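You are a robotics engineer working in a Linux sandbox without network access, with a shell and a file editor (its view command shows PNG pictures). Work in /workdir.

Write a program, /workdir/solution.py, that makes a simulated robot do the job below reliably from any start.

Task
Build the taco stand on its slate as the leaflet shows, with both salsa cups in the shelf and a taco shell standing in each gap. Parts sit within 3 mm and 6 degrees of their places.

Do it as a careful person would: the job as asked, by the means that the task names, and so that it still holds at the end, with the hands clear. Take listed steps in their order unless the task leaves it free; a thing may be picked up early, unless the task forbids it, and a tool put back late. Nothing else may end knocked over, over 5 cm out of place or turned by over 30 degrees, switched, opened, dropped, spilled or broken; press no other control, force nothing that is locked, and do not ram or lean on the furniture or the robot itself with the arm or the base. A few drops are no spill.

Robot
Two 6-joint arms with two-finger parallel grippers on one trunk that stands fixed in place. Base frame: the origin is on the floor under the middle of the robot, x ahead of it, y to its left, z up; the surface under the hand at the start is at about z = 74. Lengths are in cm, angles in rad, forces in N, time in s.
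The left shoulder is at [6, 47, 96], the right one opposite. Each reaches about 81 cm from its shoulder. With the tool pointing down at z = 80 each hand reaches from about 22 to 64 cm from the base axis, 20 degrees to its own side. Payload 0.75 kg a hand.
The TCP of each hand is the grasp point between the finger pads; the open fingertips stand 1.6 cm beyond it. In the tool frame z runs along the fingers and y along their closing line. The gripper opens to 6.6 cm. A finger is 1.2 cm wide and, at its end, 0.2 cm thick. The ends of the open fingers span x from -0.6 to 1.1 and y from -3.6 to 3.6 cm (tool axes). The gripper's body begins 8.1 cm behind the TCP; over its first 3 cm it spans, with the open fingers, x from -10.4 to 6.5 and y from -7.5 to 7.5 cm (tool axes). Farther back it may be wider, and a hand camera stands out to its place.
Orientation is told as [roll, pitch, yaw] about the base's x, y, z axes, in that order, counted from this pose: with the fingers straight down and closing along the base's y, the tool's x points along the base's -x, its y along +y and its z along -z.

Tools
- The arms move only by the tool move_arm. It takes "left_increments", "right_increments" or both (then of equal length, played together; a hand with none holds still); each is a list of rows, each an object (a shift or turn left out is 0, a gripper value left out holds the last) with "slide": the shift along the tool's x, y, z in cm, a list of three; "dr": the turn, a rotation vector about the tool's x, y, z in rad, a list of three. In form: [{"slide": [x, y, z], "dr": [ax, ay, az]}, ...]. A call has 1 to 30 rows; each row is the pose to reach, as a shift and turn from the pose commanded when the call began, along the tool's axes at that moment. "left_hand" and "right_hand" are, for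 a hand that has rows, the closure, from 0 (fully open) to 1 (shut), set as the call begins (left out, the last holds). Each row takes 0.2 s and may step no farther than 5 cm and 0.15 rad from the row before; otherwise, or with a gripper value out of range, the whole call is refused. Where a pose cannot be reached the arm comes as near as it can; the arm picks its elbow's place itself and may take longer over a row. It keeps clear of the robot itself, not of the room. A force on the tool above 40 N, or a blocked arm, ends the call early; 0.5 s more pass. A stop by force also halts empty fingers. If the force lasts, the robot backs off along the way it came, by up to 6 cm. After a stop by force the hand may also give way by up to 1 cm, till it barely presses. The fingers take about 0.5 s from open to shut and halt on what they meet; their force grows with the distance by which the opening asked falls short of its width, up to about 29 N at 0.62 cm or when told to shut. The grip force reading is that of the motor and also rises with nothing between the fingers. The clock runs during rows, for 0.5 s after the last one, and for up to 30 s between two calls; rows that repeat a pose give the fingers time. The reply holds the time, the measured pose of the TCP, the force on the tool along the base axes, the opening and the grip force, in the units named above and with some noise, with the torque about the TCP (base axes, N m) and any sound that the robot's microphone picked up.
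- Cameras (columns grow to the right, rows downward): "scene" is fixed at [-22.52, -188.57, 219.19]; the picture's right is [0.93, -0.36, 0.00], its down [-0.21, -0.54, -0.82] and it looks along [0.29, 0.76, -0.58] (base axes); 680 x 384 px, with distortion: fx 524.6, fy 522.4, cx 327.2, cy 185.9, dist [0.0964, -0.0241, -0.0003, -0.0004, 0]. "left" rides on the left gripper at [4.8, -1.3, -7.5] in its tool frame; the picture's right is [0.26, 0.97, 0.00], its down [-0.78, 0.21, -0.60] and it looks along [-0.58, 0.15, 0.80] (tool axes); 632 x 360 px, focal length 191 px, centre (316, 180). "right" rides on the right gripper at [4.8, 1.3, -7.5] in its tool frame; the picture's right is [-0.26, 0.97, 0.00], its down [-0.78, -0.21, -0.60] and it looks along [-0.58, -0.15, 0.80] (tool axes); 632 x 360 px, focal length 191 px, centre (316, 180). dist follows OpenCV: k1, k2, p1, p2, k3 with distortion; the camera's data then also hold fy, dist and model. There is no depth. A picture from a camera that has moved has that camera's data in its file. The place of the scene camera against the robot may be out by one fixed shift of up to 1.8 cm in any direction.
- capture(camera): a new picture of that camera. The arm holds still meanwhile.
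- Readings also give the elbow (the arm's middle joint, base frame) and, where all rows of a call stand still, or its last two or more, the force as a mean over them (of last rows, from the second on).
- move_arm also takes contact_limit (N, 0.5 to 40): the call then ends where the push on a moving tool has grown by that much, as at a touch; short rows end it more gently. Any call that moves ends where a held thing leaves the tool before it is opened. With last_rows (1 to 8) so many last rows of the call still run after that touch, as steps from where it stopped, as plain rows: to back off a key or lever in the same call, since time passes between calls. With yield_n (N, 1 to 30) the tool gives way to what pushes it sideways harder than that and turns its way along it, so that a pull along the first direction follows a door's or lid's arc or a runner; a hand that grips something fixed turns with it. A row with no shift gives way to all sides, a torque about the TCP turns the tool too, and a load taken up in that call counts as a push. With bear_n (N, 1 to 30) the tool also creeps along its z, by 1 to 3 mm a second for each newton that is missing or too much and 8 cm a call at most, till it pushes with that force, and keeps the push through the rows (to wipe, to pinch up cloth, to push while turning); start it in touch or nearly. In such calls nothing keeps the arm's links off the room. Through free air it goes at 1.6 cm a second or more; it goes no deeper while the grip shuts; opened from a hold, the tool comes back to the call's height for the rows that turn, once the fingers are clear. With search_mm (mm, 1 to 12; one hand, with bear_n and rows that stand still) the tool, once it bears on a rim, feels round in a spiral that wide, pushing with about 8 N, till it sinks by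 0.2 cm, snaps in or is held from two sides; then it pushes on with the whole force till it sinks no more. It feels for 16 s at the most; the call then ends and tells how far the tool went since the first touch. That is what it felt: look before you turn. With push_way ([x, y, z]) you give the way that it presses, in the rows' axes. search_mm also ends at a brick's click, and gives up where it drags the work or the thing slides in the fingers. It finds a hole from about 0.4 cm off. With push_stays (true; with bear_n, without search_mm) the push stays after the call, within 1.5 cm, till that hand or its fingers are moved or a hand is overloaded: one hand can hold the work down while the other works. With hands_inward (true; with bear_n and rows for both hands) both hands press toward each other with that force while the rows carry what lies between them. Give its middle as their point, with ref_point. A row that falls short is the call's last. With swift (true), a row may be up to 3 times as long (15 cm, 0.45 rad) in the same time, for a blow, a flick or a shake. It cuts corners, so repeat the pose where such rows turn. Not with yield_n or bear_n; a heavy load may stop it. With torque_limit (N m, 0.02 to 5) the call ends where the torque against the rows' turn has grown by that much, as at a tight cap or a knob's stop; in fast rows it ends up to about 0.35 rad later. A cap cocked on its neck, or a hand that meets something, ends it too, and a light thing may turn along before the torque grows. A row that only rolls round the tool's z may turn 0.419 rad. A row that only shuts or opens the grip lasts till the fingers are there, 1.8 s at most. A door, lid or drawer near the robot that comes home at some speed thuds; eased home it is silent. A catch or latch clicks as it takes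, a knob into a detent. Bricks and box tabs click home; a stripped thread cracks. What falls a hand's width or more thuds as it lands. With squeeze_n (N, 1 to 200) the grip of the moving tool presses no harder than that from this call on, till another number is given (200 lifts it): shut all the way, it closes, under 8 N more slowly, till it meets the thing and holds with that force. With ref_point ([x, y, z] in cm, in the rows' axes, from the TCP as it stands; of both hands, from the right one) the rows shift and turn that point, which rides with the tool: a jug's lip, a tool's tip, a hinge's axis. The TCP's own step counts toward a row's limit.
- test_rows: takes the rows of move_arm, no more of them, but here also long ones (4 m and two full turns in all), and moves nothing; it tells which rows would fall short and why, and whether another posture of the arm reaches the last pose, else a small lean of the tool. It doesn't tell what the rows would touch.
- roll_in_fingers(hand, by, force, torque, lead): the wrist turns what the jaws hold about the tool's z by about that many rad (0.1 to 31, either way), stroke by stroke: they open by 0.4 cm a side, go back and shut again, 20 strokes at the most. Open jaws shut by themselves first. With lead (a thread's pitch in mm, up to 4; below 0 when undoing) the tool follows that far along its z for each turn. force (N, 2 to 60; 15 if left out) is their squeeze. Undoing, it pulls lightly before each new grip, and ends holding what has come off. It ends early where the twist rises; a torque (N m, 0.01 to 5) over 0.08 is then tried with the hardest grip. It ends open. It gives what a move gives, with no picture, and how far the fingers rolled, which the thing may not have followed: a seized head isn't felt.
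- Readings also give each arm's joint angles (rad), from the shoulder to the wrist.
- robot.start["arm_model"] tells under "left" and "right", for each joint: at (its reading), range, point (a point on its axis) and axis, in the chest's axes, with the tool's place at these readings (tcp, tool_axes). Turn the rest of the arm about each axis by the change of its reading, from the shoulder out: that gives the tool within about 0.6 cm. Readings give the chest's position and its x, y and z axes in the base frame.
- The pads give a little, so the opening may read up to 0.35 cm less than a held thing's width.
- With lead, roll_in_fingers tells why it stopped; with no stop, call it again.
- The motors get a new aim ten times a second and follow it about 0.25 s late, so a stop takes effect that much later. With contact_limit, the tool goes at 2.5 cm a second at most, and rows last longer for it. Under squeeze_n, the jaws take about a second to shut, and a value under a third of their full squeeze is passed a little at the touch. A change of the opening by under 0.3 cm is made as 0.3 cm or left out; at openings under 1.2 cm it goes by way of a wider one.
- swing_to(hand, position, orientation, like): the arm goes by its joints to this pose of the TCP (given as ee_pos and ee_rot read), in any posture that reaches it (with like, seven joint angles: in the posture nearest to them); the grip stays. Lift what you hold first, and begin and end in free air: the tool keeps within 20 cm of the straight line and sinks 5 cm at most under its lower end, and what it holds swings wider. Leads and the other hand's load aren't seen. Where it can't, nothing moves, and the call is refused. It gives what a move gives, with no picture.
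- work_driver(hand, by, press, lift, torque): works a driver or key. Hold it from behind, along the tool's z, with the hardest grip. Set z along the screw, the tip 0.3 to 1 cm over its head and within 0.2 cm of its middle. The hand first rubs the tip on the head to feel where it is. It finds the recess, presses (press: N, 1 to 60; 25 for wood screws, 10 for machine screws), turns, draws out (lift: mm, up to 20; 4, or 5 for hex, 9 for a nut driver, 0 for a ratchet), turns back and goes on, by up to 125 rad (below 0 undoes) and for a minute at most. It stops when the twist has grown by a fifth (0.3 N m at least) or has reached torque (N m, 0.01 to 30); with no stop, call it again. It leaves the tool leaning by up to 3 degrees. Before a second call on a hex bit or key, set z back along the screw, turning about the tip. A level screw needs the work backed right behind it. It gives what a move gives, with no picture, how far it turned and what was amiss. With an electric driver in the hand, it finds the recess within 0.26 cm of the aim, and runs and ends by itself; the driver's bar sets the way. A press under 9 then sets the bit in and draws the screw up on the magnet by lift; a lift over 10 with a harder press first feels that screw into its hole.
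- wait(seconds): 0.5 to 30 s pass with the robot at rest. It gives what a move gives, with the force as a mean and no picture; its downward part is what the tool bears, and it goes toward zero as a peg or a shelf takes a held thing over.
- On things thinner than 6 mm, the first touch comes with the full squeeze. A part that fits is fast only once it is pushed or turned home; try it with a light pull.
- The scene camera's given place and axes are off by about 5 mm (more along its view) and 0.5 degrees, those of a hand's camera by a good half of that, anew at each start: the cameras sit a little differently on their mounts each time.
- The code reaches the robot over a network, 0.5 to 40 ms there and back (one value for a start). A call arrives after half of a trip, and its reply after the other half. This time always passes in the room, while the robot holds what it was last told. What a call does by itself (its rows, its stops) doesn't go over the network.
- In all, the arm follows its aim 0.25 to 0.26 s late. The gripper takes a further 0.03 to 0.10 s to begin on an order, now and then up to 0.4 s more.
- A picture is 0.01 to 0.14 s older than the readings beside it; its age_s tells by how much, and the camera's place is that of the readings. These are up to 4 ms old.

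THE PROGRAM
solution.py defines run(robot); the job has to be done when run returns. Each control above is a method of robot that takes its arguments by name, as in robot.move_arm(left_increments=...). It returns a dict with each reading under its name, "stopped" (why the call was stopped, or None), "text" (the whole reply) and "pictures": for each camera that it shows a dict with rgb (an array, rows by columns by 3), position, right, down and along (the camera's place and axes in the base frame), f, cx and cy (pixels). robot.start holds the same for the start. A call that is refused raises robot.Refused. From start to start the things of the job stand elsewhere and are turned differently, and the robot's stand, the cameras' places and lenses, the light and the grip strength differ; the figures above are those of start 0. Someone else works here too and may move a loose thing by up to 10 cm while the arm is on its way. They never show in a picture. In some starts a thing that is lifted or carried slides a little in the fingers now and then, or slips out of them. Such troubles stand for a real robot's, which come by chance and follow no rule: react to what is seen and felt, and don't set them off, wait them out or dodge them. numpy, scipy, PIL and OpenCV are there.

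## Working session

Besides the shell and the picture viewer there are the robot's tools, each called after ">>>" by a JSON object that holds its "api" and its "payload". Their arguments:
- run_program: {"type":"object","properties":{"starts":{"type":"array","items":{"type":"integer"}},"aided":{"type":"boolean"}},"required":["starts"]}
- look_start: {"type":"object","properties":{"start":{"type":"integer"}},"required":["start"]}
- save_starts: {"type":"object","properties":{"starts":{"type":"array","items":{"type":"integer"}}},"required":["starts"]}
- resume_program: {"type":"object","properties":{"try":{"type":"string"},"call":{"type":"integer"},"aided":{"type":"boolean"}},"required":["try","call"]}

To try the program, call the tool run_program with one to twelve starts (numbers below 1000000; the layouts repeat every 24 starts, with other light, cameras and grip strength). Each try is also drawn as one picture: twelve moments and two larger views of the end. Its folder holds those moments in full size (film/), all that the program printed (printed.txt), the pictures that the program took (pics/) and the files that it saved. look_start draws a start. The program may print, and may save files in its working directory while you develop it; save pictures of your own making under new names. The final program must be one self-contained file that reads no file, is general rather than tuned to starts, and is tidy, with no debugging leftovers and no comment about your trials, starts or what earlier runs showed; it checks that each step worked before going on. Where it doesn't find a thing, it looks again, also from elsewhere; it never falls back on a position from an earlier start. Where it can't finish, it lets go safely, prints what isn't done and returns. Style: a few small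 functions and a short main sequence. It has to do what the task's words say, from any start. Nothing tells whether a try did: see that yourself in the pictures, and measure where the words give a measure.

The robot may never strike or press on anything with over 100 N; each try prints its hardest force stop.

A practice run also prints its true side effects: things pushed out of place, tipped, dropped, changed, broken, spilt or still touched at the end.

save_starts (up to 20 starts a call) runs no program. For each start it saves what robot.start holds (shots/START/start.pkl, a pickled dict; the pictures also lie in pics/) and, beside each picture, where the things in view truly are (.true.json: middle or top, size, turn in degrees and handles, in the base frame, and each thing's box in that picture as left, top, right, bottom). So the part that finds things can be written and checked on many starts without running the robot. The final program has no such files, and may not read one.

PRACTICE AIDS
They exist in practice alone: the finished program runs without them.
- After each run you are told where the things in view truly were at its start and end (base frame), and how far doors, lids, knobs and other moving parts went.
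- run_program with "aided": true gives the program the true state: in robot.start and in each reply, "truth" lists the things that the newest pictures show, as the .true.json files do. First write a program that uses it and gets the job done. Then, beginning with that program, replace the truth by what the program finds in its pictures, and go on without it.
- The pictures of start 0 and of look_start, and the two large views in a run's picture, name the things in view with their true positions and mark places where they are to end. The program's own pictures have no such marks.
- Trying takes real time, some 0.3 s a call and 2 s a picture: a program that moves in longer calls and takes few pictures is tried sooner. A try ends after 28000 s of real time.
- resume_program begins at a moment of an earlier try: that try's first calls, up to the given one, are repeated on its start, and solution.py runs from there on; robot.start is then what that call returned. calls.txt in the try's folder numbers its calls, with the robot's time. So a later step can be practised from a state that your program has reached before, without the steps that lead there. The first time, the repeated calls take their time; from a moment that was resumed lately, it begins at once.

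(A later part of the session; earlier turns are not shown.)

```bash
cd /workdir; cat src/f_find.py src/g_plan.py
```

```text
# ---------------------------------------------------------------- finding things on the table

CELL = 0.5
GRID = np.stack(np.meshgrid(np.arange(18, 86, CELL), np.arange(-70, 52, CELL)), -1)
PATCHES = np.mgrid[2:PICTURE[1]:4, 2:PICTURE[0]:4][::-1].reshape(2, -1).T
CHROMAS = {"table": (0, 0), "grey": (-0.06, 0.14), "wood": (0.2, -0.27), "green": (-0.5, -0.38),
           "red": (0.8, 0.06), "yellow": (0.23, -0.62)}
COLOURS = defaultdict(lambda: "wood", slate="grey", leaflet="grey", divider="green", shelf="red", shell="yellow", cup="hollow")
SEARCH_DOUBT = spread(0.7, 0.7, 0.1, 0.5, 0.5, 5)
STANDING_DOUBT = spread(0.7, 0.7, 0.02, 0.05, 0.05, 4)
FALLEN_DOUBT = spread(0.5, 0.5, 0.5, 6, 6, 6)


def patchwork(values):
    return values.reshape(PICTURE[1] // 4, -1).repeat(4, 0).repeat(4, 1).astype(np.float32)


def colour_maps(view):
    """For each colour, where the picture shows it (1), does not (0), or shows the robot (nan)."""
    origin, rays = view.camera[:3, 3], rays_through(view.camera, PATCHES)
    free = np.isinf(robot_distance([(hull, T, margin + 0.2) for hull, T, margin in view.hulls], origin, rays))
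    ground = origin + rays * (origin[2] - TABLE_Z) / (-rays[:, 2:]).clip(0.01)
    on_table = free & np.all(abs(ground[:, :2] - [44, -8]) < [23, 56], 1)
    paint = np.log(cv2.blur(view.rgb, (2, 2)) + 4) @ TO_PAINT.T
    paint -= np.median(paint[PATCHES[on_table, 1], PATCHES[on_table, 0]], 0) if on_table.any() else 0
    nearest = np.argmin([norm(paint[..., 1:] - chroma) for chroma in CHROMAS.values()], 0)
    maps = {colour: nearest == k for k, colour in enumerate(CHROMAS)}
    maps["dark"] = (cv2.morphologyEx(paint[..., 0], cv2.MORPH_BLACKHAT, np.ones((41, 41))) / 0.35).clip(0, 1)
    maps["hollow"] = maps["dark"] * (paint[..., 2] / 0.04).clip(0, 1)
    maps["wood"] = maps["wood"] * patchwork(ground[:, 1] > -68)
    return {colour: np.where(patchwork(free), found, np.nan).astype(np.float32) for colour, found in maps.items()}


class Evidence:
    """Where in space the views show a colour that no known thing accounts for."""

    def __init__(self, survey, colour):
        things, self.pictures = survey.world.things, []
        self.known = cKDTree(np.concatenate([np.zeros((1, 3))] + [thing.points() for thing in things]))
        self.berth = 1.8 if colour == "hollow" else 0.35
        for view, maps in zip(survey.views, survey.maps):
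            alike, others = (cast([thing.body() for thing in things if (COLOURS[thing.kind] == colour) == same],
                                  view.camera[:3, 3], rays_through(view.camera, PATCHES))[0] for same in (True, False))
            covered = cv2.dilate(patchwork(np.isfinite(alike)), np.ones((7, 7)))
            self.pictures.append((view.camera, np.dstack([np.where(covered, np.nan, maps[colour]), patchwork(others.clip(0, 999))])))

    def share(self, points):
        """For a table of points, the share of the views that show the colour there."""
        total, count = 0, 0.3
        for camera, picture in self.pictures:
            seen = cv2.remap(picture, project(camera, points).astype(np.float32), None, cv2.INTER_NEAREST)
            counts = np.isfinite(seen[..., 0]) & (seen[..., 1] > norm(points - camera[:3, 3]) - 1)
            total, count = total + np.where(counts, seen[..., 0], 0), count + counts
        return total / count

    def layer(self, height):
        points = np.dstack([GRID, np.full(GRID.shape[:2], TABLE_Z + height)])
        return self.share(points) * np.isinf(self.known.query(points, distance_upper_bound=self.berth)[0])

    def standing(self, points, heights):
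        """Places, best first, where these points show the colour and their surroundings do not."""
        yaws, size = np.arange(0, 360, 6) * DEG, int(norm(points[:, :2]).max() / CELL) + 6
        scores = np.zeros((len(yaws), *GRID.shape[:2]))
        for height in heights:
            layer = self.layer(height)
            for score, yaw in zip(scores, yaws):
                cells = np.rint(apply(turn("z", yaw), points[abs(points[:, 2] - height) < 0.45]) / CELL).astype(int) + size
                inside = np.zeros((2 * size + 1, 2 * size + 1))
                inside[cells[:, 1], cells[:, 0]] = 1
                near, far = (cv2.dilate(inside, cv2.getStructuringElement(cv2.MORPH_ELLIPSE, (k, k))) for k in (3, 9))
                score += cv2.filter2D(layer, -1, inside / inside.sum() - (far - near) / (far - near).sum(),
                                      borderType=cv2.BORDER_CONSTANT) / len(heights)
        while scores.max() > 0.1:
            k, row, column = np.unravel_index(scores.argmax(), scores.shape)
            yield shift(*GRID[row, column], TABLE_Z) @ turn("z", yaws[k])
            scores[:, norm(GRID - GRID[row, column]) < 2.5] = 0

    def tumbled(self, shape):
        """Poses in which a part may have come to lie, from the largest heaps of its colour on."""
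        field = np.dstack([self.layer(height) for height in np.arange(0.25, 12, CELL)])
        heaps, random = cv2.GaussianBlur(np.sum(field ** 4, 2), (0, 0), 4), np.random.default_rng(0)
        while heaps.max() > 0.3:
            spot = GRID[np.unravel_index(heaps.argmax(), heaps.shape)]
            heaps[norm(GRID - spot) < 0.7 * shape.radius] = 0
            for _ in range(3):
                pose = swarm_into(field, shape, spot, random)
                for flip in (EYE, turn("x", np.pi), turn("y", np.pi), turn("z", np.pi)):
                    yield pose @ flip @ shift(*-shape.middle)


def swarm_into(field, shape, spot, random):
    """Draws a swarm of poses of a part's middle, near a spot, as low as may be into the cells that show its colour."""
    points, corner = (shape.points - shape.middle)[::len(shape.points) // 120], np.r_[GRID[0, 0], TABLE_Z + 0.25]
    turns = Rotation.from_quat(random.standard_normal((1500, 4))).as_matrix()
    places = np.r_[spot, TABLE_Z + 2] + random.normal(0, 1.5, (1500, 3))
    for scale in 0.8 ** np.arange(14):
        offsets = points @ turns.transpose(0, 2, 1)
        places[:, 2] = np.maximum(places[:, 2], TABLE_Z - offsets[..., 2].min(1))
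        cells = np.rint((places[:, None] + offsets - corner) / CELL).astype(int).clip(0, np.array(field.shape)[[1, 0, 2]] - 1)
        scores = field[cells[..., 1], cells[..., 0], cells[..., 2]].mean(1) - 0.01 * places[:, 2]
        best = np.argsort(-scores)[:100].repeat(15)
        found = pose_of(turns[best[0]], places[best[0]])
        turns = Rotation.from_rotvec(random.normal(0, 1.5 * scale / shape.radius, (1500, 3))).as_matrix() @ turns[best]
        places = places[best] + random.normal(0, 0.8 * scale, (1500, 3))
    return found


def rested(shape, pose, within=0.7):
    """The pose laid onto the table, on the face that is nearly down, if the part lies that near to it."""
    normals, heights = shape.faces[:, :3] @ pose[:3, :3].T, -shape.faces @ np.r_[shape.middle, 1]
    k = np.argmin(heights + 100 * (normals[:, 2] > min(-0.98, normals[:, 2].min())))
    middle = apply(pose, shape.middle)
    if abs(middle[2] - TABLE_Z - heights[k]) > within:
        return None
    tip = from_twist([0, 0, 0, *np.cross(normals[k], [0, 0, -1])])
    return shift(*middle[:2], TABLE_Z + heights[k]) @ tip @ shift(*-middle) @ pose


class Survey:
    """Several views, in which things are sought by colour and then confirmed by their edges."""

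    def __init__(self, views):
        self.views, self.world = views, views[0].world
        self.study()
        self.maps = [colour_maps(view) for view in views]

    def confirm(self, pose, members, doubt):
        """Fits the members (shape and place within the pose) in the three views that show most of them."""
        others = [thing.body() for thing in self.world.things]

        def shown(view):
            bodies = [(shape, pose @ local) for shape, local in members]
            edges = visible_edges(view.camera, bodies, bodies + others, view.hulls)
            return len(edges.points) / norm(view.camera[:3, 3] - pose[:3, 3])
        fits = []
        for view in sorted(self.views, key=shown)[:-4:-1]:
            found = view.match(pose, [(shape, pose @ local) for shape, local in members], others, doubt)
            if found:
                fits.append((found.quality, found.count, pose @ from_twist(found.twist)))
        if not fits:
            return 0, pose
        return np.average([fit[0] for fit in fits], weights=[fit[1] for fit in fits]), max(fits, key=lambda fit: fit[0] * fit[1])[2]

    def best(self, kind, guesses, members, doubt, batch):
        """The best fitting pose among the guesses, which are tried batch by batch, or None."""
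        fits = [(0, None)]
        for count, guess in enumerate(guesses, 1):
            quality, pose = self.confirm(guess, members, doubt)
            middle = apply(pose @ members[0][1], SHAPES[kind].middle)
            if all(norm(middle - thing.middle()) > 2.5 for thing in self.world.all(kind)):
                fits.append((quality / GOOD_MATCH[kind], pose))
            if count % batch == 0 and max(fit[0] for fit in fits) > 1.25:
                break
        quality, pose = max(fits, key=lambda fit: fit[0])
        note('seek', kind, len(fits) - 1, '%.2f' % quality, pose is not None and pose[:3, 3])  # dev
        return pose if quality > 1.05 else None

    def seek_standing(self, kind, places=(EYE,), support=None, doubt=SEARCH_DOUBT):
        """Where parts of this kind stand on the table, at these places on a support."""
        members = [(SHAPES[kind], place) for place in places] + ([(SHAPES[support], EYE)] if support else [])
        points = np.concatenate([apply(place, SHAPES[kind].points) for place in places])
        top = points[:, 2].max()
        heights = [top - 0.1] if kind in ("slate", "shelf", "cup") else [0.45 * top, 0.8 * top]
        guesses = (pose @ turn("z", way) for pose in islice(Evidence(self, COLOURS[kind]).standing(points, heights), 12)
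                   for way in ((0, np.pi) if kind == "rail" else (0,)))
        pose = self.best(kind, guesses, members, doubt, 2)
        return pose if pose is None else shift(*pose[:2, 3], TABLE_Z) @ turn("z", np.arctan2(pose[1, 0], pose[0, 0]))

    def seek_fallen(self, kind):
        shape = SHAPES[kind]
        middle = shift(*shape.middle)
        guesses = (pose @ middle for pose in islice(Evidence(self, COLOURS[kind]).tumbled(shape), 36))
        pose = self.best(kind, guesses, [(shape, inverse(middle))], FALLEN_DOUBT, 12)
        if pose is None:
            return None
        return pose @ turn("x", np.pi * (kind == "shelf" and pose[2, 2] < 0)) @ inverse(middle)

    def study(self):
        for view in self.views:
            view.recall().study()
        for view in self.views:
            view.recall()
        for hand in self.world.hands:
            hand.read(hand.reply)

    def shows(self, thing):
        """False where the views that should show most of the thing do not."""
        matches = [view.matches[thing] for view in self.views if view.matches.get(thing)]
        largest = sorted(matches, key=lambda match: -match.count)[:3]
        note('shows', thing.kind, [(round(float(m.quality), 2), m.count) for m in largest]) if largest and np.mean([m.quality for m in largest]) < 0.9 * GOOD_MATCH[thing.kind] else 0  # dev
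        return not largest or largest[0].count < 40 or np.mean([match.quality for match in largest]) > 0.78 * GOOD_MATCH[thing.kind]


def find_slate(survey):
    """Finds the slate, at first or after it was moved with all that stands on it."""
    world = survey.world
    stand = [world.slate] + world.riders(world.slate) if world.slate else []
    if stand and np.mean([survey.shows(thing) for thing in stand]) > 0.7:
        return
    world.things = world.without(*stand)
    pose = survey.seek_standing("slate", doubt=spread(2, 2, 1, 2, 2, 6))
    world.things += stand
    if pose is None:
        raise Trouble("the slate is not to be seen")
    world.slate = world.slate or Thing(world, "slate", None, pose, STANDING_DOUBT)
    world.slate.reset(None, pose @ turn("z", np.pi * (pose[1, 0] > 0)), 6 * STANDING_DOUBT)
    survey.study()


def find_leaflet(survey):
    """The leaflet is only an obstacle. It is told by its two rows of four pictures, with blank paper round them."""
    columns, rows = 10.4 * np.arange(-1.5, 2), (5.9, 18.7)
    printed = [(u + du, v, 0) for u, v, du in product(columns, rows, (-2, 0, 2))]
    blank = [(u + du, v + dv, 0) for u, v, (du, dv) in product(columns, rows, ((0, -4.3), (0, 4.3), (5.2, 0), (-5.2, 0)))]
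    evidence, slate, sheet = Evidence(survey, "dark"), survey.world.slate.pose(), SHAPES["leaflet"].solids[0].frame
    origins = np.c_[GRID[::2, ::2].reshape(-1, 2), np.full(GRID[::2, ::2, 0].size, TABLE_Z)]
    origins = origins[np.all(abs(apply(inverse(slate), origins)[:, :2] - [0, 21]) < [30, 13], 1)]
    yaws = np.arange(-120, -59, 4) * DEG
    scores = np.array([np.subtract(*(evidence.share(origins[:, None] + apply(turn("z", yaw) @ sheet, np.array(points))).mean(1)
                                     for points in (printed, blank))) for yaw in yaws])
    k, index = np.unravel_index(scores.argmax(), scores.shape)
    Thing(survey.world, "leaflet", None, shift(*origins[index]) @ turn("z", yaws[k]), np.zeros((6, 6)))


def missing(world):
    return [kind for kind in COUNTS if len(world.all(kind)) < COUNTS[kind]]


def find_parts(survey):
    """Adds the parts that the world lacks: in their racks, standing on the table, or fallen."""
    world = survey.world
    for rack, (kind, places) in STOCK.items():
        if not world.all(kind) and (pose := survey.seek_standing(kind, places, rack)) is not None:
            support = Thing(world, rack, None, pose, STANDING_DOUBT)
            for place in places:
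                Thing(world, kind, support, place, spread(0.1, 0.05, 0.02, 1, 0.2, 0.3))
            survey.study()
    for kind in ("shell", "cup"):
        while kind in missing(world) and (pose := survey.seek_standing(kind)) is not None:
            Thing(world, kind, None, pose, STANDING_DOUBT)
    for kind in COUNTS:
        while kind in missing(world) and (pose := survey.seek_fallen(kind)) is not None:
            flat = rested(SHAPES[kind], pose)
            part = Thing(world, kind, None, pose if flat is None else flat, np.zeros((6, 6)))
            part.unsettle(FALLEN_DOUBT / 2 if flat is None else spread(0.5, 0.5, 0.03, 0.7, 0.7, 4))
    survey.study()


# ---------------------------------------------------------------- choosing how to hold and to watch

Hold = namedtuple("Hold", "cost hand grasp pose part")
SQUEEZE = defaultdict(lambda: 200, cup=12)
HAND_OVER_COST = 2.5
TILTS = np.array([0, 15, 30, 42, 52, 62]) * DEG


def pinch(x, z, tilt, flip):
    """The tool with its fingertips at x, z, closing along y and leaning toward x."""
    return shift(x, 0, z) @ turn("y", tilt) @ turn("z", flip) @ TOOL_DOWN @ shift(*-FINGER_TIP)


def astride(x, z, slant, depth, tilt, flip):
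    """The tool over either face of a lying part, closing on its edges along z, slanted toward x."""
    return [shift(x, 0, z) @ turn("y", slant) @ turn("x", face * 90 * DEG) @ pinch(0, 0.5 * abs(np.sin(tilt)) - depth, tilt, flip)
            for face in (1, -1)]


def rail_grasps(tilt, flip):
    for x in (-10.6, -6, -1.4, 0.9, 3.2, 7.6):
        yield Grasp(pinch(x - 0.8 * np.tan(tilt), 1.35 + 0.3 * abs(np.sin(tilt)), tilt, flip), 0.8, 0.02 * x * x)
    for x in (-6, -1.4, 3.2):
        yield from (Grasp(pose, RAIL_TOP, 1 + 0.02 * x * x) for pose in astride(x, RAIL_TOP / 2, 0, 0.3, tilt, flip))


def divider_grasps(tilt, flip):
    for x in (0, -2.2, 2.2):
        tips = x + 1.6 * np.sin(tilt)
        yield Grasp(pinch(tips, 2.9 + 1.2 * np.cos(tilt), tilt, flip), 0.6, 0.1 * abs(x) + 3 * (abs(tips) > 2.5))
    for way in (1, -1):
        yield from (Grasp(pose, 5.8, 1 + 2 * abs(tilt)) for pose in astride(2.96 * way, 2.8, 0.27 * way, 0.22, tilt, flip))


def shelf_grasps(tilt, flip):
    for x, z in product((0, -2.2, 2.2, -3.8, 3.8, -5.5, 5.5), (-0.6, 0.1)):
        yield Grasp(pinch(x + (z - 0.2) * np.tan(tilt), z + 0.45 * abs(np.sin(tilt)), tilt, flip), 5.6, 0.02 * x * x + (z > 0))


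def cup_grasps(tilt, flip):
    sin, cos = np.sin(tilt), np.cos(tilt)
    for heading in turn("z", np.arange(0, 360, 20) * DEG) if tilt >= 0 else []:
        yield Grasp(heading @ pinch(-0.9 * sin, 4.85 - cos + 0.2 * sin, tilt, flip), 4.15)
        yield Grasp(heading @ shift(z=2) @ pinch(-0.9 * np.sin(1.4 + 1.5 * tilt), -0.9 * np.cos(1.4 + 1.5 * tilt), 1.4 + 1.5 * tilt, flip), 3.75, 1)


def shell_grasps(tilt, flip):
    for heading in (EYE, turn("z", np.pi)):
        wall = heading @ shift(y=0.09 - SHELL_FOOT) @ turn("x", SHELL_LEAN)
        for (x, z), tipping in product(((0, 4.75), (-1.8, 4.5), (1.8, 4.5), (-3, 3.6), (3, 3.6)), (0, 0.2, 0.38, 0.55, 0.7, -0.25)):
            yield Grasp(wall @ pinch(x, z, tilt, flip), 0.18, 0.15 * abs(x) + 12 * abs(tipping), tipping)
        for way in (1, -1):
            yield Grasp(wall @ astride(1.9 * way, 2.9, 0.12 * way, 1.0, tilt, flip)[0], 5.9, 1)
    yield Grasp(turn("x", np.pi) @ pinch(0, -0.9, tilt, flip), 2.0, 1)


def all_grasps(kind, grasps_at):
    """The ways to hold a part, as tool poses in its frame."""
    return [grasp._replace(cost=grasp.cost + 0.6 * tilt ** 2) for tilt, flip in product(np.union1d(TILTS, -TILTS), (0, np.pi))
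            for grasp in grasps_at(tilt, flip)
            if min(hull.distance(apply(inverse(grasp.pose), SHAPES[kind].points)).min() for hull in PALM) > 0.5]


GRASPS = {kind: all_grasps(kind, grasps_at) for kind, grasps_at in zip(
    COUNTS, (rail_grasps, divider_grasps, shelf_grasps, cup_grasps, shell_grasps))}


def gap_for(grasp, extra=1.4):
    return min(max(grasp.width + extra + 1.5 * abs(grasp.tipping), 1.25), FULL_OPENING)


def approach_of(pose, grasp):
    """The tool just before it shuts. A shell out of reach is met aslant and tips into line in the jaws."""
    if not grasp.tipping:
        return pose @ grasp.pose
    pivot = shift(*FINGER_TIP) @ shift(z=-0.7)
    along = grasp.pose[:3, :3].T @ np.cross(grasp.pose[:3, 3] * [0, 1, 0], [0, 0, -1])
    return pose @ grasp.pose @ pivot @ from_twist([0, 0, 0, *(unit(along) * grasp.tipping)]) @ inverse(pivot)


def backed(tool, distance):
    """Drawn back between the jaws' planes, half upward and half along the fingers."""
    return tool @ shift(*distance / 2 * (tool[2, :3] * [1, 0, 1] - [0, 0, 1]))


def crowding(room, hand, tool, opening):
    hulls = hand.hulls(hand.solve(tool), opening)
    tips = room.clearance(hulls[0:4:2], 0.8)
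    rest = room.clearance(hulls[1:4:2] + hulls[4:], 2.0) if tips > 0.04 else 0
    return 2 * (0.8 - tips) + 10 * max(0.2 - tips, 0) + 0.6 * (2.0 - rest) if rest > 0.6 else np.inf


def shuts_freely(room, tool, width, opening):
    """Whether nothing else gets between the jaws."""
    tips = [(FINGER[0], tool @ frame) for gap in (width, (width + opening) / 2) for frame in finger_frames(gap)]
    return room.clearance(tips, 0.1) > 0.04


def holds_of(part, poses, grasps, room, extra, hands):
    """The hands' ways to hold the part in one of these poses."""
    holds = []
    for hand, pose in product(hands, poses):
        tools = np.array([approach_of(pose, grasp) for grasp in grasps])
        for grasp, tool, strain in zip(grasps, tools, hand.strain(tools)):
            if strain < np.inf and hand.strain(np.array([backed(tool, 4), shift(z=3) @ tool]), 0.02).sum() < np.inf:
                cost = grasp.cost + strain + crowding(room, hand, tool, gap_for(grasp, extra))
                if (cost < np.inf and crowding(room, hand, backed(tool, 3), gap_for(grasp, extra)) < np.inf
                        and shuts_freely(room, tool, grasp.width, gap_for(grasp, extra))):
                    holds.append(Hold(cost, hand, grasp, pose, part))
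    return holds


def same_places(kind, seat):
    turns = {"rail": [0], "cup": np.arange(0, 360, 40) * DEG}.get(kind, [0, np.pi])
    return [seat @ turn("z", angle) for angle in turns]


MEETINGS = np.array([shift(x, y, z) @ turn("z", yaw) @ turn("x", roll) @ turn("y", pitch) for x, y, z, yaw, roll, pitch in product(
    (34, 42), (-7, 0, 7), (84, 89, 95), np.arange(-50, 51, 25) * DEG, (-0.35, 0, 0.35), np.arange(0, 360, 20) * DEG)])


def meeting_place(holds):
    """The part's pose in mid-air at which it passes best between these two holds, or None."""
    part, far_up = holds[0].part, shift(60, 0, 150)
    first, second = (gripper_hulls(far_up @ hold.grasp.pose, gap_for(hold.grasp)) for hold in holds)
    if Room([], first).clearance(second) < 1.2:
        return None
    left, right = (hold.grasp.pose for hold in sorted(holds, key=lambda hold: hold.hand.side))
    across = unit(right[:3, 2] - left[:3, 2])
    up = unit(np.cross(across, np.cross(left[:3, 2] + right[:3, 2] + 0.01 * left[:3, 0], across)))
    poses = MEETINGS @ inverse(pose_of(np.c_[np.cross(across, up), across, up], (left[:3, 3] + right[:3, 3]) / 2))
    costs = 0.03 * (poses[:, 2, 3] + abs(poses[:, 1, 3])) + sum(
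        hold.hand.strain(poses @ hold.grasp.pose @ shift(z=z), 0.12) / 2 for hold in holds for z in (0, -7))
    things = Room(part.world.without(part))
    for pose in poses[np.argsort(costs)[:min(40, np.isfinite(costs).sum())]]:
        first, second = (hold.hand.hulls(hold.hand.solve(pose @ hold.grasp.pose), gap_for(hold.grasp)) for hold in holds)
        if things.clearance([(part.shape.hull, pose)] + first + second, 3) > 2.5 and Room([], first).clearance(second) > 1.1:
            return pose
    return None


def choose_route(picks, places, patience=600):
    """The best holds for taking and for setting, each with the place where it takes over from the other hand."""
    picks, places = ({(hold.hand.side, *hold.grasp.pose.ravel()): hold for hold in sorted(holds, key=lambda hold: -hold.cost)}
                     for holds in (picks, places))
    direct = min(((pick.cost + places[key].cost, pick, places[key]) for key, pick in picks.items() if key in places),
                 key=lambda route: route[0], default=(np.inf,))
    pairs = [(pick.cost + place.cost + HAND_OVER_COST, pick, place) for pick, place in product(picks.values(), places.values())
             if pick.hand is not place.hand and pick.grasp.pose[:3, 2] @ place.grasp.pose[:3, 2] < 0.35]
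    for cost, pick, place in sorted(pairs, key=lambda pair: pair[0])[:patience]:
        if cost < direct[0] and (meeting := meeting_place([pick, place])) is not None:
            return [(pick, None), (place, meeting)]
    return [(hold, None) for hold in direct[1:]]


def detour(picks, places, grasps):
    """A route on which the other hand holds the part for a while, so that the first can take it another way."""
    holds = [Hold(grasp.cost, hand, grasp, None, picks[0].part) for hand in picks[0].part.world.hands for grasp in grasps]
    for hold in sorted(holds, key=lambda hold: hold.cost)[::len(holds) // 250 + 1]:
        if (there := choose_route(picks, [hold], 12)) and (back := choose_route([hold._replace(part=there[0][0].part)], places, 12)):
            return there + back[1:]
    return []


def plan(parts, seat, shuffle):
    """Chooses one of the parts and the holds that take it to the seat. Shuffling the costs gives a fresh choice."""
    world, kind = parts[0].world, parts[0].kind
    straight = [grasp for grasp in GRASPS[kind] if not grasp.tipping]
    held = [Hold(0, hand, hand.present_grasp(), None, hand.load) for hand in world.hands if hand.load]
    places = shuffle(holds_of(parts[0], same_places(kind, seat), straight + [hold.grasp for hold in held],
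                              Room(world.without(*parts)), 0.9, world.hands))
    for grasps in (straight, GRASPS[kind]):
        picks = held or shuffle([hold for part in parts for hold in holds_of(
            part, [part.pose()], grasps, Room(world.without(part)), 1.4, world.hands)])
        if route := choose_route(picks, places):
            return route
    if picks and places and (route := detour(picks, places, straight)):
        return route
    raise Trouble(f"no way to hold the {kind} reaches its place")


def watching_pose(hand, part, seat, stand, tools):
    """Where this hand's camera tells most about the part above its seat, clear of the other hand at these poses."""
    worker, target = hand.other, apply(seat, np.array([0, 0, 1.5]))
    hulls = [worker.hulls(worker.solve(worker.within_reach(tool)), gap_for(worker.grasp)) for tool in tools]
    held = (part.shape, tools[0] @ part.local)
    room = Room(hand.world.without(part), sum(hulls, [(part.shape.hull, held[1])]))
    bodies, prior = [thing.body() for thing in stand], np.linalg.inv(spread(0.3, 0.15, 0.3, 2, 2, 1))
    corners = np.array([adjoint(shift(*-corner))[:3] for corner in part.shape.corners * [1, 1, 0]])
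    best, least = None, np.inf
    for distance, rise, heading in product((19, 25, 33), np.array([28, 42, 58]) * DEG, np.arange(70, 291, 20) * DEG):
        tool = hand.aimed(target + distance * np.array([np.cos(rise) * np.cos(heading), np.cos(rise) * np.sin(heading), np.sin(rise)]), target)
        if hand.strain(tool) == np.inf or room.clearance(hand.hulls(hand.solve(tool), FULL_OPENING), 3) < 2.5:
            continue
        camera, doubt = tool @ hand.camera.local, 0
        hiding = [(hull, T, 0.3) for hull, T in gripper_hulls(tool, FULL_OPENING)[:4] + hulls[0]]
        for targets in ([held], bodies[:1] if part.kind == "rail" else bodies):
            J = edge_jacobian(camera, seat, visible_edges(camera, targets, bodies + [held], hiding))
            doubt = doubt + np.linalg.inv(0.3 * J.T @ J + 0.01 * prior)
        doubt = np.linalg.inv(np.linalg.inv(doubt) + prior)
        cost = np.sqrt(np.einsum("kij,jl,kil", corners, doubt, corners)) * (1 + 0.1 * hand.strain(tool))
        if cost < least:
            best, least = tool, cost
    return best
```

```bash
cd /workdir; cat src/h_seats.py src/i_skills.py src/z_main.py
```

```text
# ---------------------------------------------------------------- the stand

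RAIL_FOOT = SLATE_TOP - GROOVE_DEPTH
DECK_LEVEL = RAIL_FOOT + RAIL_TOP
Seat = namedtuple("Seat", "kind local")
SEATS = ([Seat("rail", shift(0, y, RAIL_FOOT)) for y in (GROOVE_Y, -GROOVE_Y)]
         + [Seat("divider", shift(x, 0, DECK_LEVEL - 2 * SLOT_DEPTH) @ turn("z", 90 * DEG)) for x in SLOTS]
         + [Seat("shelf", shift(TAB_X, 0, DECK_LEVEL) @ turn("z", 90 * DEG))]
         + [Seat("cup", shift(TAB_X, y, SLATE_TOP)) for y in (HOLE_X, -HOLE_X)]
         + [Seat("shell", shift(x, 0, DECK_LEVEL) @ turn("z", 90 * DEG)) for x in (SLOTS[:-1] + SLOTS[1:]) / 2])
FREE_STANDING = ("cup", "shell")


def stand_of(world):
    return [world.slate] + world.riders(world.slate)


def open_seats(world):
    return [seat for seat in SEATS if not any(thing.seat is seat for thing in world.things)]


def nearest_place(part, seat):
    """The seat, turned as the part is turned where that makes no difference."""
    return min(same_places(seat.kind, seat.local), key=lambda local: angle_between(part.world.slate.pose() @ local, part.pose()))


def sits(part, seat, play):
    """Whether the part is down in the seat. One that stands free also has to be within `play` of its middle."""
    offset = inverse(part.world.slate.pose() @ nearest_place(part, seat)) @ part.pose()
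    off_middle = norm((apply(offset, part.shape.middle) - part.shape.middle)[:2])
    askew = np.arccos(min(offset[2, 2], 1)) if part.kind == "cup" else angle_between(EYE, offset)
    highest, play = (0.55, play) if part.kind in FREE_STANDING else (0.4, 0.45)
    return abs(apply(offset, part.shape.feet)[:, 2]).max() < highest and askew < 4.5 * DEG and off_middle < play


def record(part, seat):
    """Notes that the part is in its seat. Where slots hold it, that tells its place better than the pictures do."""
    part.seat = seat
    if part.kind not in FREE_STANDING:
        part.reset(part.world.slate, nearest_place(part, seat), spread(0.08, 0.06, 0.02, 0.7, 0.2, 0.3))
    elif part.parent is not part.world.slate:
        part.attach(part.world.slate, spread(0.1, 0.1, 0.05, 0.5, 0.5, 1))


# ---------------------------------------------------------------- looking

SURVEY = {"left": [((38, 8, 104), (50, 4)), ((31, 10, 106), (27, 8)), ((34, 26, 108), (26, 26)),
                   ((38, 26, 107), (42, 26)), ((44, 28, 107), (56, 28))],
          "right": [((38, -12, 105), (50, -8)), ((34, -14, 108), (27, -14)), ((34, -46, 108), (26, -46)),
                    ((40, -44, 107), (42, -44)), ((48, -52, 107), (57, -52)), ((47, -26, 107), (59, -26))]}
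PINCH_DOUBT = spread(0.15, 0.03, 0.15, 0.5, 2, 0.5)
SPAN_DOUBT = spread(0.15, 0.06, 0.15, 2, 2, 2)
SLIP_DOUBT = spread(0.25, 0.02, 0.25, 0.3, 3, 0.3)
NUDGE_DOUBT = spread(0.25, 0.25, 0.02, 0.3, 0.3, 2)


def tour(hand, stops):
    """Pictures from several stops, each an eye point and a point on the table."""
    views = []
    for eye, target in stops:
        hand.travel(hand.within_reach(hand.aimed(eye, (*target, TABLE_Z))))
        views.append(hand.photograph())
        views[-1].find_fingers()
    hand.travel(hand.home)
    return views


def look(hands, things):
    views = [hand.photograph() for hand in hands]
    for view in views:
        view.hand.tool.loosen(PLAY_DOUBT)
        view.settle()
        view.study(things)
    note('look', *(f"| {v.hand.side[0]} " + ' '.join(f'{t.kind[:3]}{m.quality:.2f}/{m.count}' for t, m in v.matches.items() if m) for v in views))  # dev
    dev_views(views)  # dev
    return views


def watch_load(hand, eyes, things=(), slip=0.15):
    """Measures anew how the part sits in the jaws. Gives the views, or None where they do not show it."""
    if not hand.spans(hand.grasp):
        raise Trouble(f"the {hand.load.kind} is gone from the {hand.side} hand")
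    for doubt in (slip * SLIP_DOUBT, 4 * SLIP_DOUBT + SPAN_DOUBT, 25 * SLIP_DOUBT):
        hand.load.loosen(doubt, hand.tool.pose())
        views = look(eyes, [*things, hand.load])
        if any(view.shows(hand.load) for view in views):
            return views
        if len(eyes) == 1 and not things:
            return None
    raise Trouble(f"the {hand.load.kind} is not seen in the {hand.side} hand")


def neighbours(part):
    return [thing for thing in part.world.without(part)
            if thing.kind != "leaflet" and norm(thing.middle() - part.middle()) < 10 + thing.shape.radius]


# ---------------------------------------------------------------- handling

def shut_on(hand, part, grasp):
    """Shuts the jaws, which centre the part between them."""
    off = to_twist(inverse(approach_of(part.pose(), grasp)) @ hand.tool.pose())
    hand.grasp = grasp._replace(tipping=0)
    hand.grip(0, SQUEEZE[part.kind])
    note('shut', part.kind, hand.side, 'off', off[:3], off[3:] / DEG, 'width', hand.opening, 'F', hand.force)  # dev
    if not hand.spans(grasp):
        raise Trouble(f"the jaws did not shut on the {part.kind}")
    part.reset(hand.tool, inverse(grasp.pose @ from_twist(off * [1, 0, 1, 0, 1, 0])), np.zeros((6, 6)))
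    part.loosen(SPAN_DOUBT if grasp.width > 1 else PINCH_DOUBT, hand.tool.pose())
    hand.load = part


def pick_up(hold):
    hand, part = hold.hand, hold.part
    hand.other.travel(hand.other.home)
    hand.travel(hand.within_reach(backed(approach_of(part.pose(), hold.grasp), 8)))
    part.unsettle(NUDGE_DOUBT)
    for distance in (4, 0):
        if not look([hand], neighbours(part) + [part])[0].shows(part):
            raise Trouble(f"the {part.kind} is not where it was")
        if distance:
            hand.grip(gap_for(hold.grasp))
        hand.settle(backed(approach_of(part.pose(), hold.grasp), distance), 0.25)
    shut_on(hand, part, hold.grasp)
    hand.glide([hand.within_reach(shift(z=3) @ hand.tool.pose())], 0.7)
    watch_load(hand, [hand], slip=1)
    back_off(hand)


def hand_over(hold, meeting):
    taker, giver, part = hold.hand, hold.hand.other, hold.hand.other.load
    giver.travel(meeting @ inverse(part.local))
    taker.travel(part.pose() @ hold.grasp.pose @ shift(z=-8))
    watch_load(giver, [giver, taker], slip=1)
    taker.grip(gap_for(hold.grasp))
    taker.settle(part.pose() @ hold.grasp.pose @ shift(z=-4), 0.25)
    watch_load(giver, [giver, taker], slip=0.05)
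    taker.settle(part.pose() @ hold.grasp.pose, 0.2)
    shut_on(taker, part, hold.grasp)
    giver.load = None
    giver.grip(gap_for(giver.grasp))
    giver.glide([giver.tool.pose() @ shift(z=-6)])
    watch_load(taker, [taker, giver], slip=1)
    go_home(giver)


def go_home(hand):
    hand.travel(hand.home)
    if not hand.load and hand.opening < FULL_OPENING - 0.3:
        hand.grip(FULL_OPENING)


def back_off(hand):
    """Leaves whatever the hand is at, by the freest of the straight ways."""
    room, tool = hand.room(), hand.tool.pose()
    if not hand.load and hand.grasp and hand.opening < gap_for(hand.grasp, 0.5):
        hand.grip(max(gap_for(hand.grasp, 0.9), hand.opening + 0.9))
    if room.clearance(hand.bulk()) < 2:
        ways = [shift(z=5) @ tool] if hand.load else [backed(tool, 5), tool @ shift(z=-5), shift(z=5) @ tool]
        hand.glide([max(map(hand.within_reach, ways), key=lambda way: sum(
            room.clearance(hand.bulk(hand.solve(blend(tool, way, share))), 0.8) for share in (0.3, 0.6, 1)))], 0.7)


def put_down(hand):
    """Leaves the held part on a free spot of the table, standing if the arm can do that."""
    part, room = hand.load, Room(hand.world.without(hand.load))
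    taken = cKDTree(np.concatenate(room.clouds)[:, :2])
    for lie in (EYE, UPRIGHT, inverse(UPRIGHT), turn("x", np.pi)):
        poses = [rested(part.shape, shift(x, y, TABLE_Z) @ turn("z", yaw) @ lie @ shift(*-part.shape.middle), np.inf)
                 for x, y, yaw in product((30, 37, 44), range(-48, 40, 6), np.arange(0, 360, 45) * DEG)]
        poses = [pose for pose in poses if taken.query(apply(pose, part.shape.points[::10])[:, :2])[0].min() > 2.5]
        if holds := holds_of(part, poses, [hand.present_grasp()], room, 0.9, [hand]):
            pose = min(holds, key=lambda hold: hold.cost).pose
            hand.travel(shift(z=3) @ pose @ inverse(part.local))
            watch_load(hand, [hand])
            hand.glide([pose @ inverse(part.local)], 0.4)
            return let_go(hand, None)
    raise Trouble(f"there is no room to put the {part.kind} down")


def let_go(hand, support):
    part, hand.load = hand.load, None
    part.attach(support, spread(0.1, 0.1, 0.15, 1.5, 1, 1))
    hand.grip(gap_for(hand.grasp, 0.9))
    hand.glide([hand.within_reach(backed(hand.tool.pose(), 4))], 0.8)


# ---------------------------------------------------------------- setting a part in

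Stage = namedtuple("Stage", "level floor aside sweeps")
HOVER = {"rail": 1.3, "divider": 3.1, "shelf": 1.3, "cup": 4.0, "shell": 0.8}
# A divider goes down a little aside, so that the rails' slots take it first, and then slides onto its notches.
# Cups and shells stop short of the ground, which would drag them off the middle.
ALONG, ACROSS = np.eye(3)[:2]
STAGES = {"rail": [Stage(0.1, -0.25, 0, [ACROSS, ALONG])], "shelf": [Stage(0.1, -0.25, 0, [ALONG, 0.6 * ACROSS])],
          "divider": [Stage(SLOT_DEPTH + 0.22, SLOT_DEPTH - 0.13, 0.45, [ACROSS]), Stage(0.1, -0.25, 0, [ALONG])],
          "cup": [Stage(0.55, 0.3, 0, [0.5 * ALONG, 0.5 * ACROSS])], "shell": [Stage(0.55, 0.3, 0, [])]}
LETTING_HEIGHT = 0.22


class Fitting:
    """Brings a held part into its seat on the slate."""

    def __init__(self, hand, seat, place):
        self.hand, self.part, self.seat, self.slate = hand, hand.load, seat, hand.world.slate
        self.local, self.stand = inverse(self.slate.pose()) @ place, stand_of(hand.world)
        self.feet, self.eyes = self.part.shape.feet, [hand]

    def place(self):
        return self.slate.pose() @ self.local

    def tool_for(self, x=0.0, y=0.0, z=0.0):
        return self.place() @ shift(x, y, z) @ inverse(self.part.local)

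    def offset(self):
        return inverse(self.place()) @ self.part.pose()

    def height(self):
        return self.offset()[2, 3]

    def watch(self, slip):
        views = watch_load(self.hand, self.eyes, self.stand, slip)
        note('  off', self.offset()[:3, 3], to_twist(self.offset())[3:] / DEG, dev_true(self))  # dev
        if not any(view.shows(thing) for view in views for thing in self.stand if thing.kind != "rail"):
            raise Trouble("the stand is not where it was")

    def arrive(self):
        """Holds the part over its seat, with the other hand's camera looking on from the side."""
        hand, hover = self.hand, HOVER[self.part.kind]
        hand.travel(hand.within_reach(self.tool_for(z=hover + 3)))
        tools = [self.tool_for(z=hover), self.tool_for(z=hover + 3), self.tool_for(), backed(self.tool_for(), 6)]
        if (pose := watching_pose(hand.other, self.part, self.place(), self.stand, tools)) is not None:
            hand.other.travel(pose)
            self.eyes = [hand.other, hand]
        self.watch(1)
        hulls = hand.hulls(hand.solve(self.tool_for()), gap_for(hand.grasp, 0.9))
        if hand.strain(self.tool_for(), -0.03) == np.inf or Room(hand.world.without(self.part)).clearance(hulls) < -0.15:
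            raise Trouble(f"the {self.part.kind} has slid too far in the jaws")

    def line_up(self):
        aim = np.array([STAGES[self.part.kind][0].aside, 0, HOVER[self.part.kind]])
        for _ in range(3):
            self.hand.glide([self.tool_for(*aim)], 0.6)
            self.watch(0.03)
            if norm((apply(self.offset(), self.feet) - self.feet - aim)[:, :2]).max() < 0.22:
                return

    def nudged(self, joints, offset):
        return self.hand.nudged(joints, apply(self.place(), self.feet), self.place()[:3, :3] @ offset)

    def press(self, aim, sweeps):
        """Bears down toward the aim and sweeps from side to side, so that the part finds its way."""
        joints = self.hand.solve(self.tool_for(*aim))
        path = [joints] + [self.nudged(joints, sweep * side) for sweep in sweeps for side in (-1, 1, 0)]
        self.hand.follow(path, 0.12 if sweeps else 0.25, free=False)
        note('  press', aim, 'w %.2f' % (norm(sweeps[0]) if sweeps else 0), self.offset()[:3, 3], to_twist(self.offset())[3:] / DEG, 'F', self.hand.force)  # dev

    def sink(self, stage):
        """Lowers the part step by step to the level of a stage, feeling about where it stalls."""
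        stalls, aim, lead, height = 0, np.array([stage.aside, 0.0]), 0, self.height()
        while height > stage.level + 0.12 * bool(stalls) and stalls < 4:
            step = 0.45 if stalls else max(0.65, 0.3 * height)
            sweeps = [(0.05 + 0.15 * stalls) * sweep for sweep in stage.sweeps if stalls]
            self.press(np.r_[aim + lead, max(height - step, stage.floor)], sweeps)
            stalls, height = stalls + 1 if height - self.height() < 0.25 else 0, self.height()
            lead = np.clip(lead + 0.5 * np.clip(aim - self.offset()[:2, 3], -0.3, 0.3), -0.5, 0.5)
        return stalls < 4

    def centre(self):
        """Brings a part that no slot guides to the middle of its seat, just off the ground."""
        for _ in range(6):
            error = [0, 0, LETTING_HEIGHT] - self.offset()[:3, 3]
            error[2] *= abs(error[2]) > 0.1
            if norm(error) < 0.05 or norm(error) > 0.8:
                return
            self.hand.follow([self.nudged(self.hand.joints, error)], 0.2)
            note('  centre', error, '->', self.offset()[:3, 3], to_twist(self.offset())[3:] / DEG)  # dev

    def lower(self):
        all(self.sink(stage) for stage in STAGES[self.part.kind])
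        self.hand.ease()
        self.watch(0.3)
        if self.part.kind in FREE_STANDING:
            self.centre()
            self.watch(0.03)
            self.centre()
        return sits(self.part, self.seat, 0.25)

    def fit(self):
        self.arrive()
        for _ in range(4):
            self.line_up()
            if self.lower():
                break
        else:
            raise Trouble(f"the {self.part.kind} does not go in")
        let_go(self.hand, self.slate)
        if self.part.kind in FREE_STANDING:
            landed = self.local @ from_twist(to_twist(self.offset()) * [1, 1, 0, 0, 0, 1])
            self.part.reset(self.slate, landed, spread(0.15, 0.15, 0.03, 0.5, 0.5, 1))
        self.slate.loosen(spread(0.05, 0.05, 0, 0, 0, 0.15))
        views = look(self.eyes, self.stand + [self.part])
        note('SET', self.part.kind, self.offset()[:3, 3], to_twist(self.offset())[3:] / DEG, dev_true(self))  # dev
        if not any(view.shows(self.part) for view in views):
            raise Trouble(f"the {self.part.kind} did not stay in its place")
        go_home(self.hand)


# ---------------------------------------------------------------- the job

TOUR_OFFSETS = [(0, 0, 0), (3, -5, -2), (-3, 5, 1)]
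PATIENCE = 6


def free_hands(world):
    return [hand for hand in world.hands if not hand.load]


def loose_parts(world):
    """The parts that lie or stand about, or stand free in their seats."""
    return [thing for thing in world.without(*(hand.load for hand in world.hands))
            if thing.kind in COUNTS and (thing.kind in FREE_STANDING or not thing.seat)]


def withdraw(world):
    """Takes both hands home, wherever a step broke off. A part that is still held stays in the hand."""
    for hand in sorted(world.hands, key=lambda hand: hand.load is not None):
        hand.ease()
        if hand.load and not hand.spans(hand.grasp):
            world.forget(hand.load)
            hand.load = None
        back_off(hand)
    for hand in sorted(world.hands, key=lambda hand: (hand.load is not None, -distance_between(hand.tool.pose(), hand.home))):
        go_home(hand)


def take_stock(world, views):
    """Brings the world up to date with these views."""
    for part in loose_parts(world):
        part.unsettle(NUDGE_DOUBT)
    survey = Survey(views)
    find_slate(survey)
    if not world.all("leaflet"):
        find_leaflet(survey)
    for part in loose_parts(world):
        if not survey.shows(part):
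            world.forget(part)
    find_parts(survey)
    for part in loose_parts(world):
        play, part.seat = 0.38 if part.seat else 0.28, None
        for seat in open_seats(world):
            if seat.kind == part.kind and sits(part, seat, play):
                record(part, seat)
    note('STOCK missing', missing(world), 'open', len(open_seats(world)), dev_check(world))  # dev


def survey_table(world, setbacks):
    """Looks the table over, and again from other places while a part is missing."""
    views = []
    for offset in np.roll(TOUR_OFFSETS, -setbacks, 0):
        for hand in free_hands(world):
            views += tour(hand, [(eye + offset, target) for eye, target in SURVEY[hand.side]])
        take_stock(world, views)
        if not missing(world):
            return


def candidates(world, kind):
    """The parts to choose from: the one in hand, else those that lie on the stand, else all of the kind."""
    parts = [part for part in world.all(kind) if not part.seat]
    strays = [part for part in parts if np.all(abs(apply(inverse(world.slate.pose()), part.middle())[:2]) < [17, 9.5])]
    if not parts:
        raise Trouble(f"a {kind} is not to be found")
    return [hand.load for hand in world.hands if hand.load] or strays or parts


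def install(world, seat, shuffle):
    """Takes a part to its seat. One that ends up off the middle is set anew."""
    for play in (0.17, 0.22, 0.28):
        route = plan(candidates(world, seat.kind), world.slate.pose() @ seat.local, shuffle)
        note('PLAN', seat.kind, route[0][0].part.middle(), *('%s %.1f tilt %d w %.1f%s' % (h.hand.side, h.cost, np.degrees(np.arccos(-h.grasp.pose[2, 2])), h.grasp.width, ' meet' * (m is not None)) for h, m in route))  # dev
        for hold, meeting in route:
            if meeting is not None:
                hand_over(hold, meeting)
            elif not hold.hand.load:
                pick_up(hold)
        part = hold.hand.load
        Fitting(hold.hand, seat, hold.pose).fit()
        if sits(part, seat, play):
            note('DONE', part.kind)  # dev
            return record(part, seat)
    raise Trouble(f"the {seat.kind} does not sit right")


def review(world):
    """Looks the finished stand over from close by."""
    views, slate = [], world.slate.pose()
    withdraw(world)
    for hand, way in zip(world.hands, (-1, 1)):
        views += tour(hand, [(apply(slate, np.array(eye) * [way, 1, 1]), apply(slate, np.array([way * x, 0, 0]))[:2])
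                             for eye, x in (((4, -14, 26), 3), ((20, -10, 26), 7))])
    take_stock(world, views)
    dev_review(world)  # dev
    if open_seats(world):
        raise Trouble("a part has not stayed in its place")


def build(world, setbacks):
    """Goes on with the job from whatever state it is in. After setbacks it tries other holds."""
    random = np.random.default_rng(setbacks)

    def shuffle(holds):
        return [hold._replace(cost=hold.cost + max(setbacks - 1, 0) * random.random()) for hold in holds]
    withdraw(world)
    survey_table(world, setbacks)
    for hand in world.hands:
        if hand.load and setbacks % 3 == 0:
            put_down(hand)
    held = [hand.load.kind for hand in world.hands if hand.load]
    for seat in sorted(open_seats(world), key=lambda seat: seat.kind not in held):
        if len(SEATS) - len(open_seats(world)) >= LIMIT: return  # dev
        install(world, seat, shuffle)
        setbacks = 0
    review(world)


def give_up(world):
    try:
        withdraw(world)
        for hand in world.hands:
            if hand.load:
                put_down(hand)
                go_home(hand)
    except Trouble as trouble:
        print("Stopped where it is:", trouble)
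    print("Not done:", ", ".join(seat.kind for seat in open_seats(world)) or "the last check")


def run(robot):
    world = World()
    for side in ("left", "right"):
        Hand(robot, world, side)
    setbacks, fewest_open = 0, len(SEATS)
    while setbacks <= PATIENCE:
        try:
            build(world, setbacks)
            return print("The taco stand is built.")
        except Trouble as trouble:
            print("Setback:", trouble)
            note('TROUBLE', trouble)  # dev
        setbacks = 1 if len(open_seats(world)) < fewest_open else setbacks + 1
        fewest_open = min(fewest_open, len(open_seats(world)))
    give_up(world)
```

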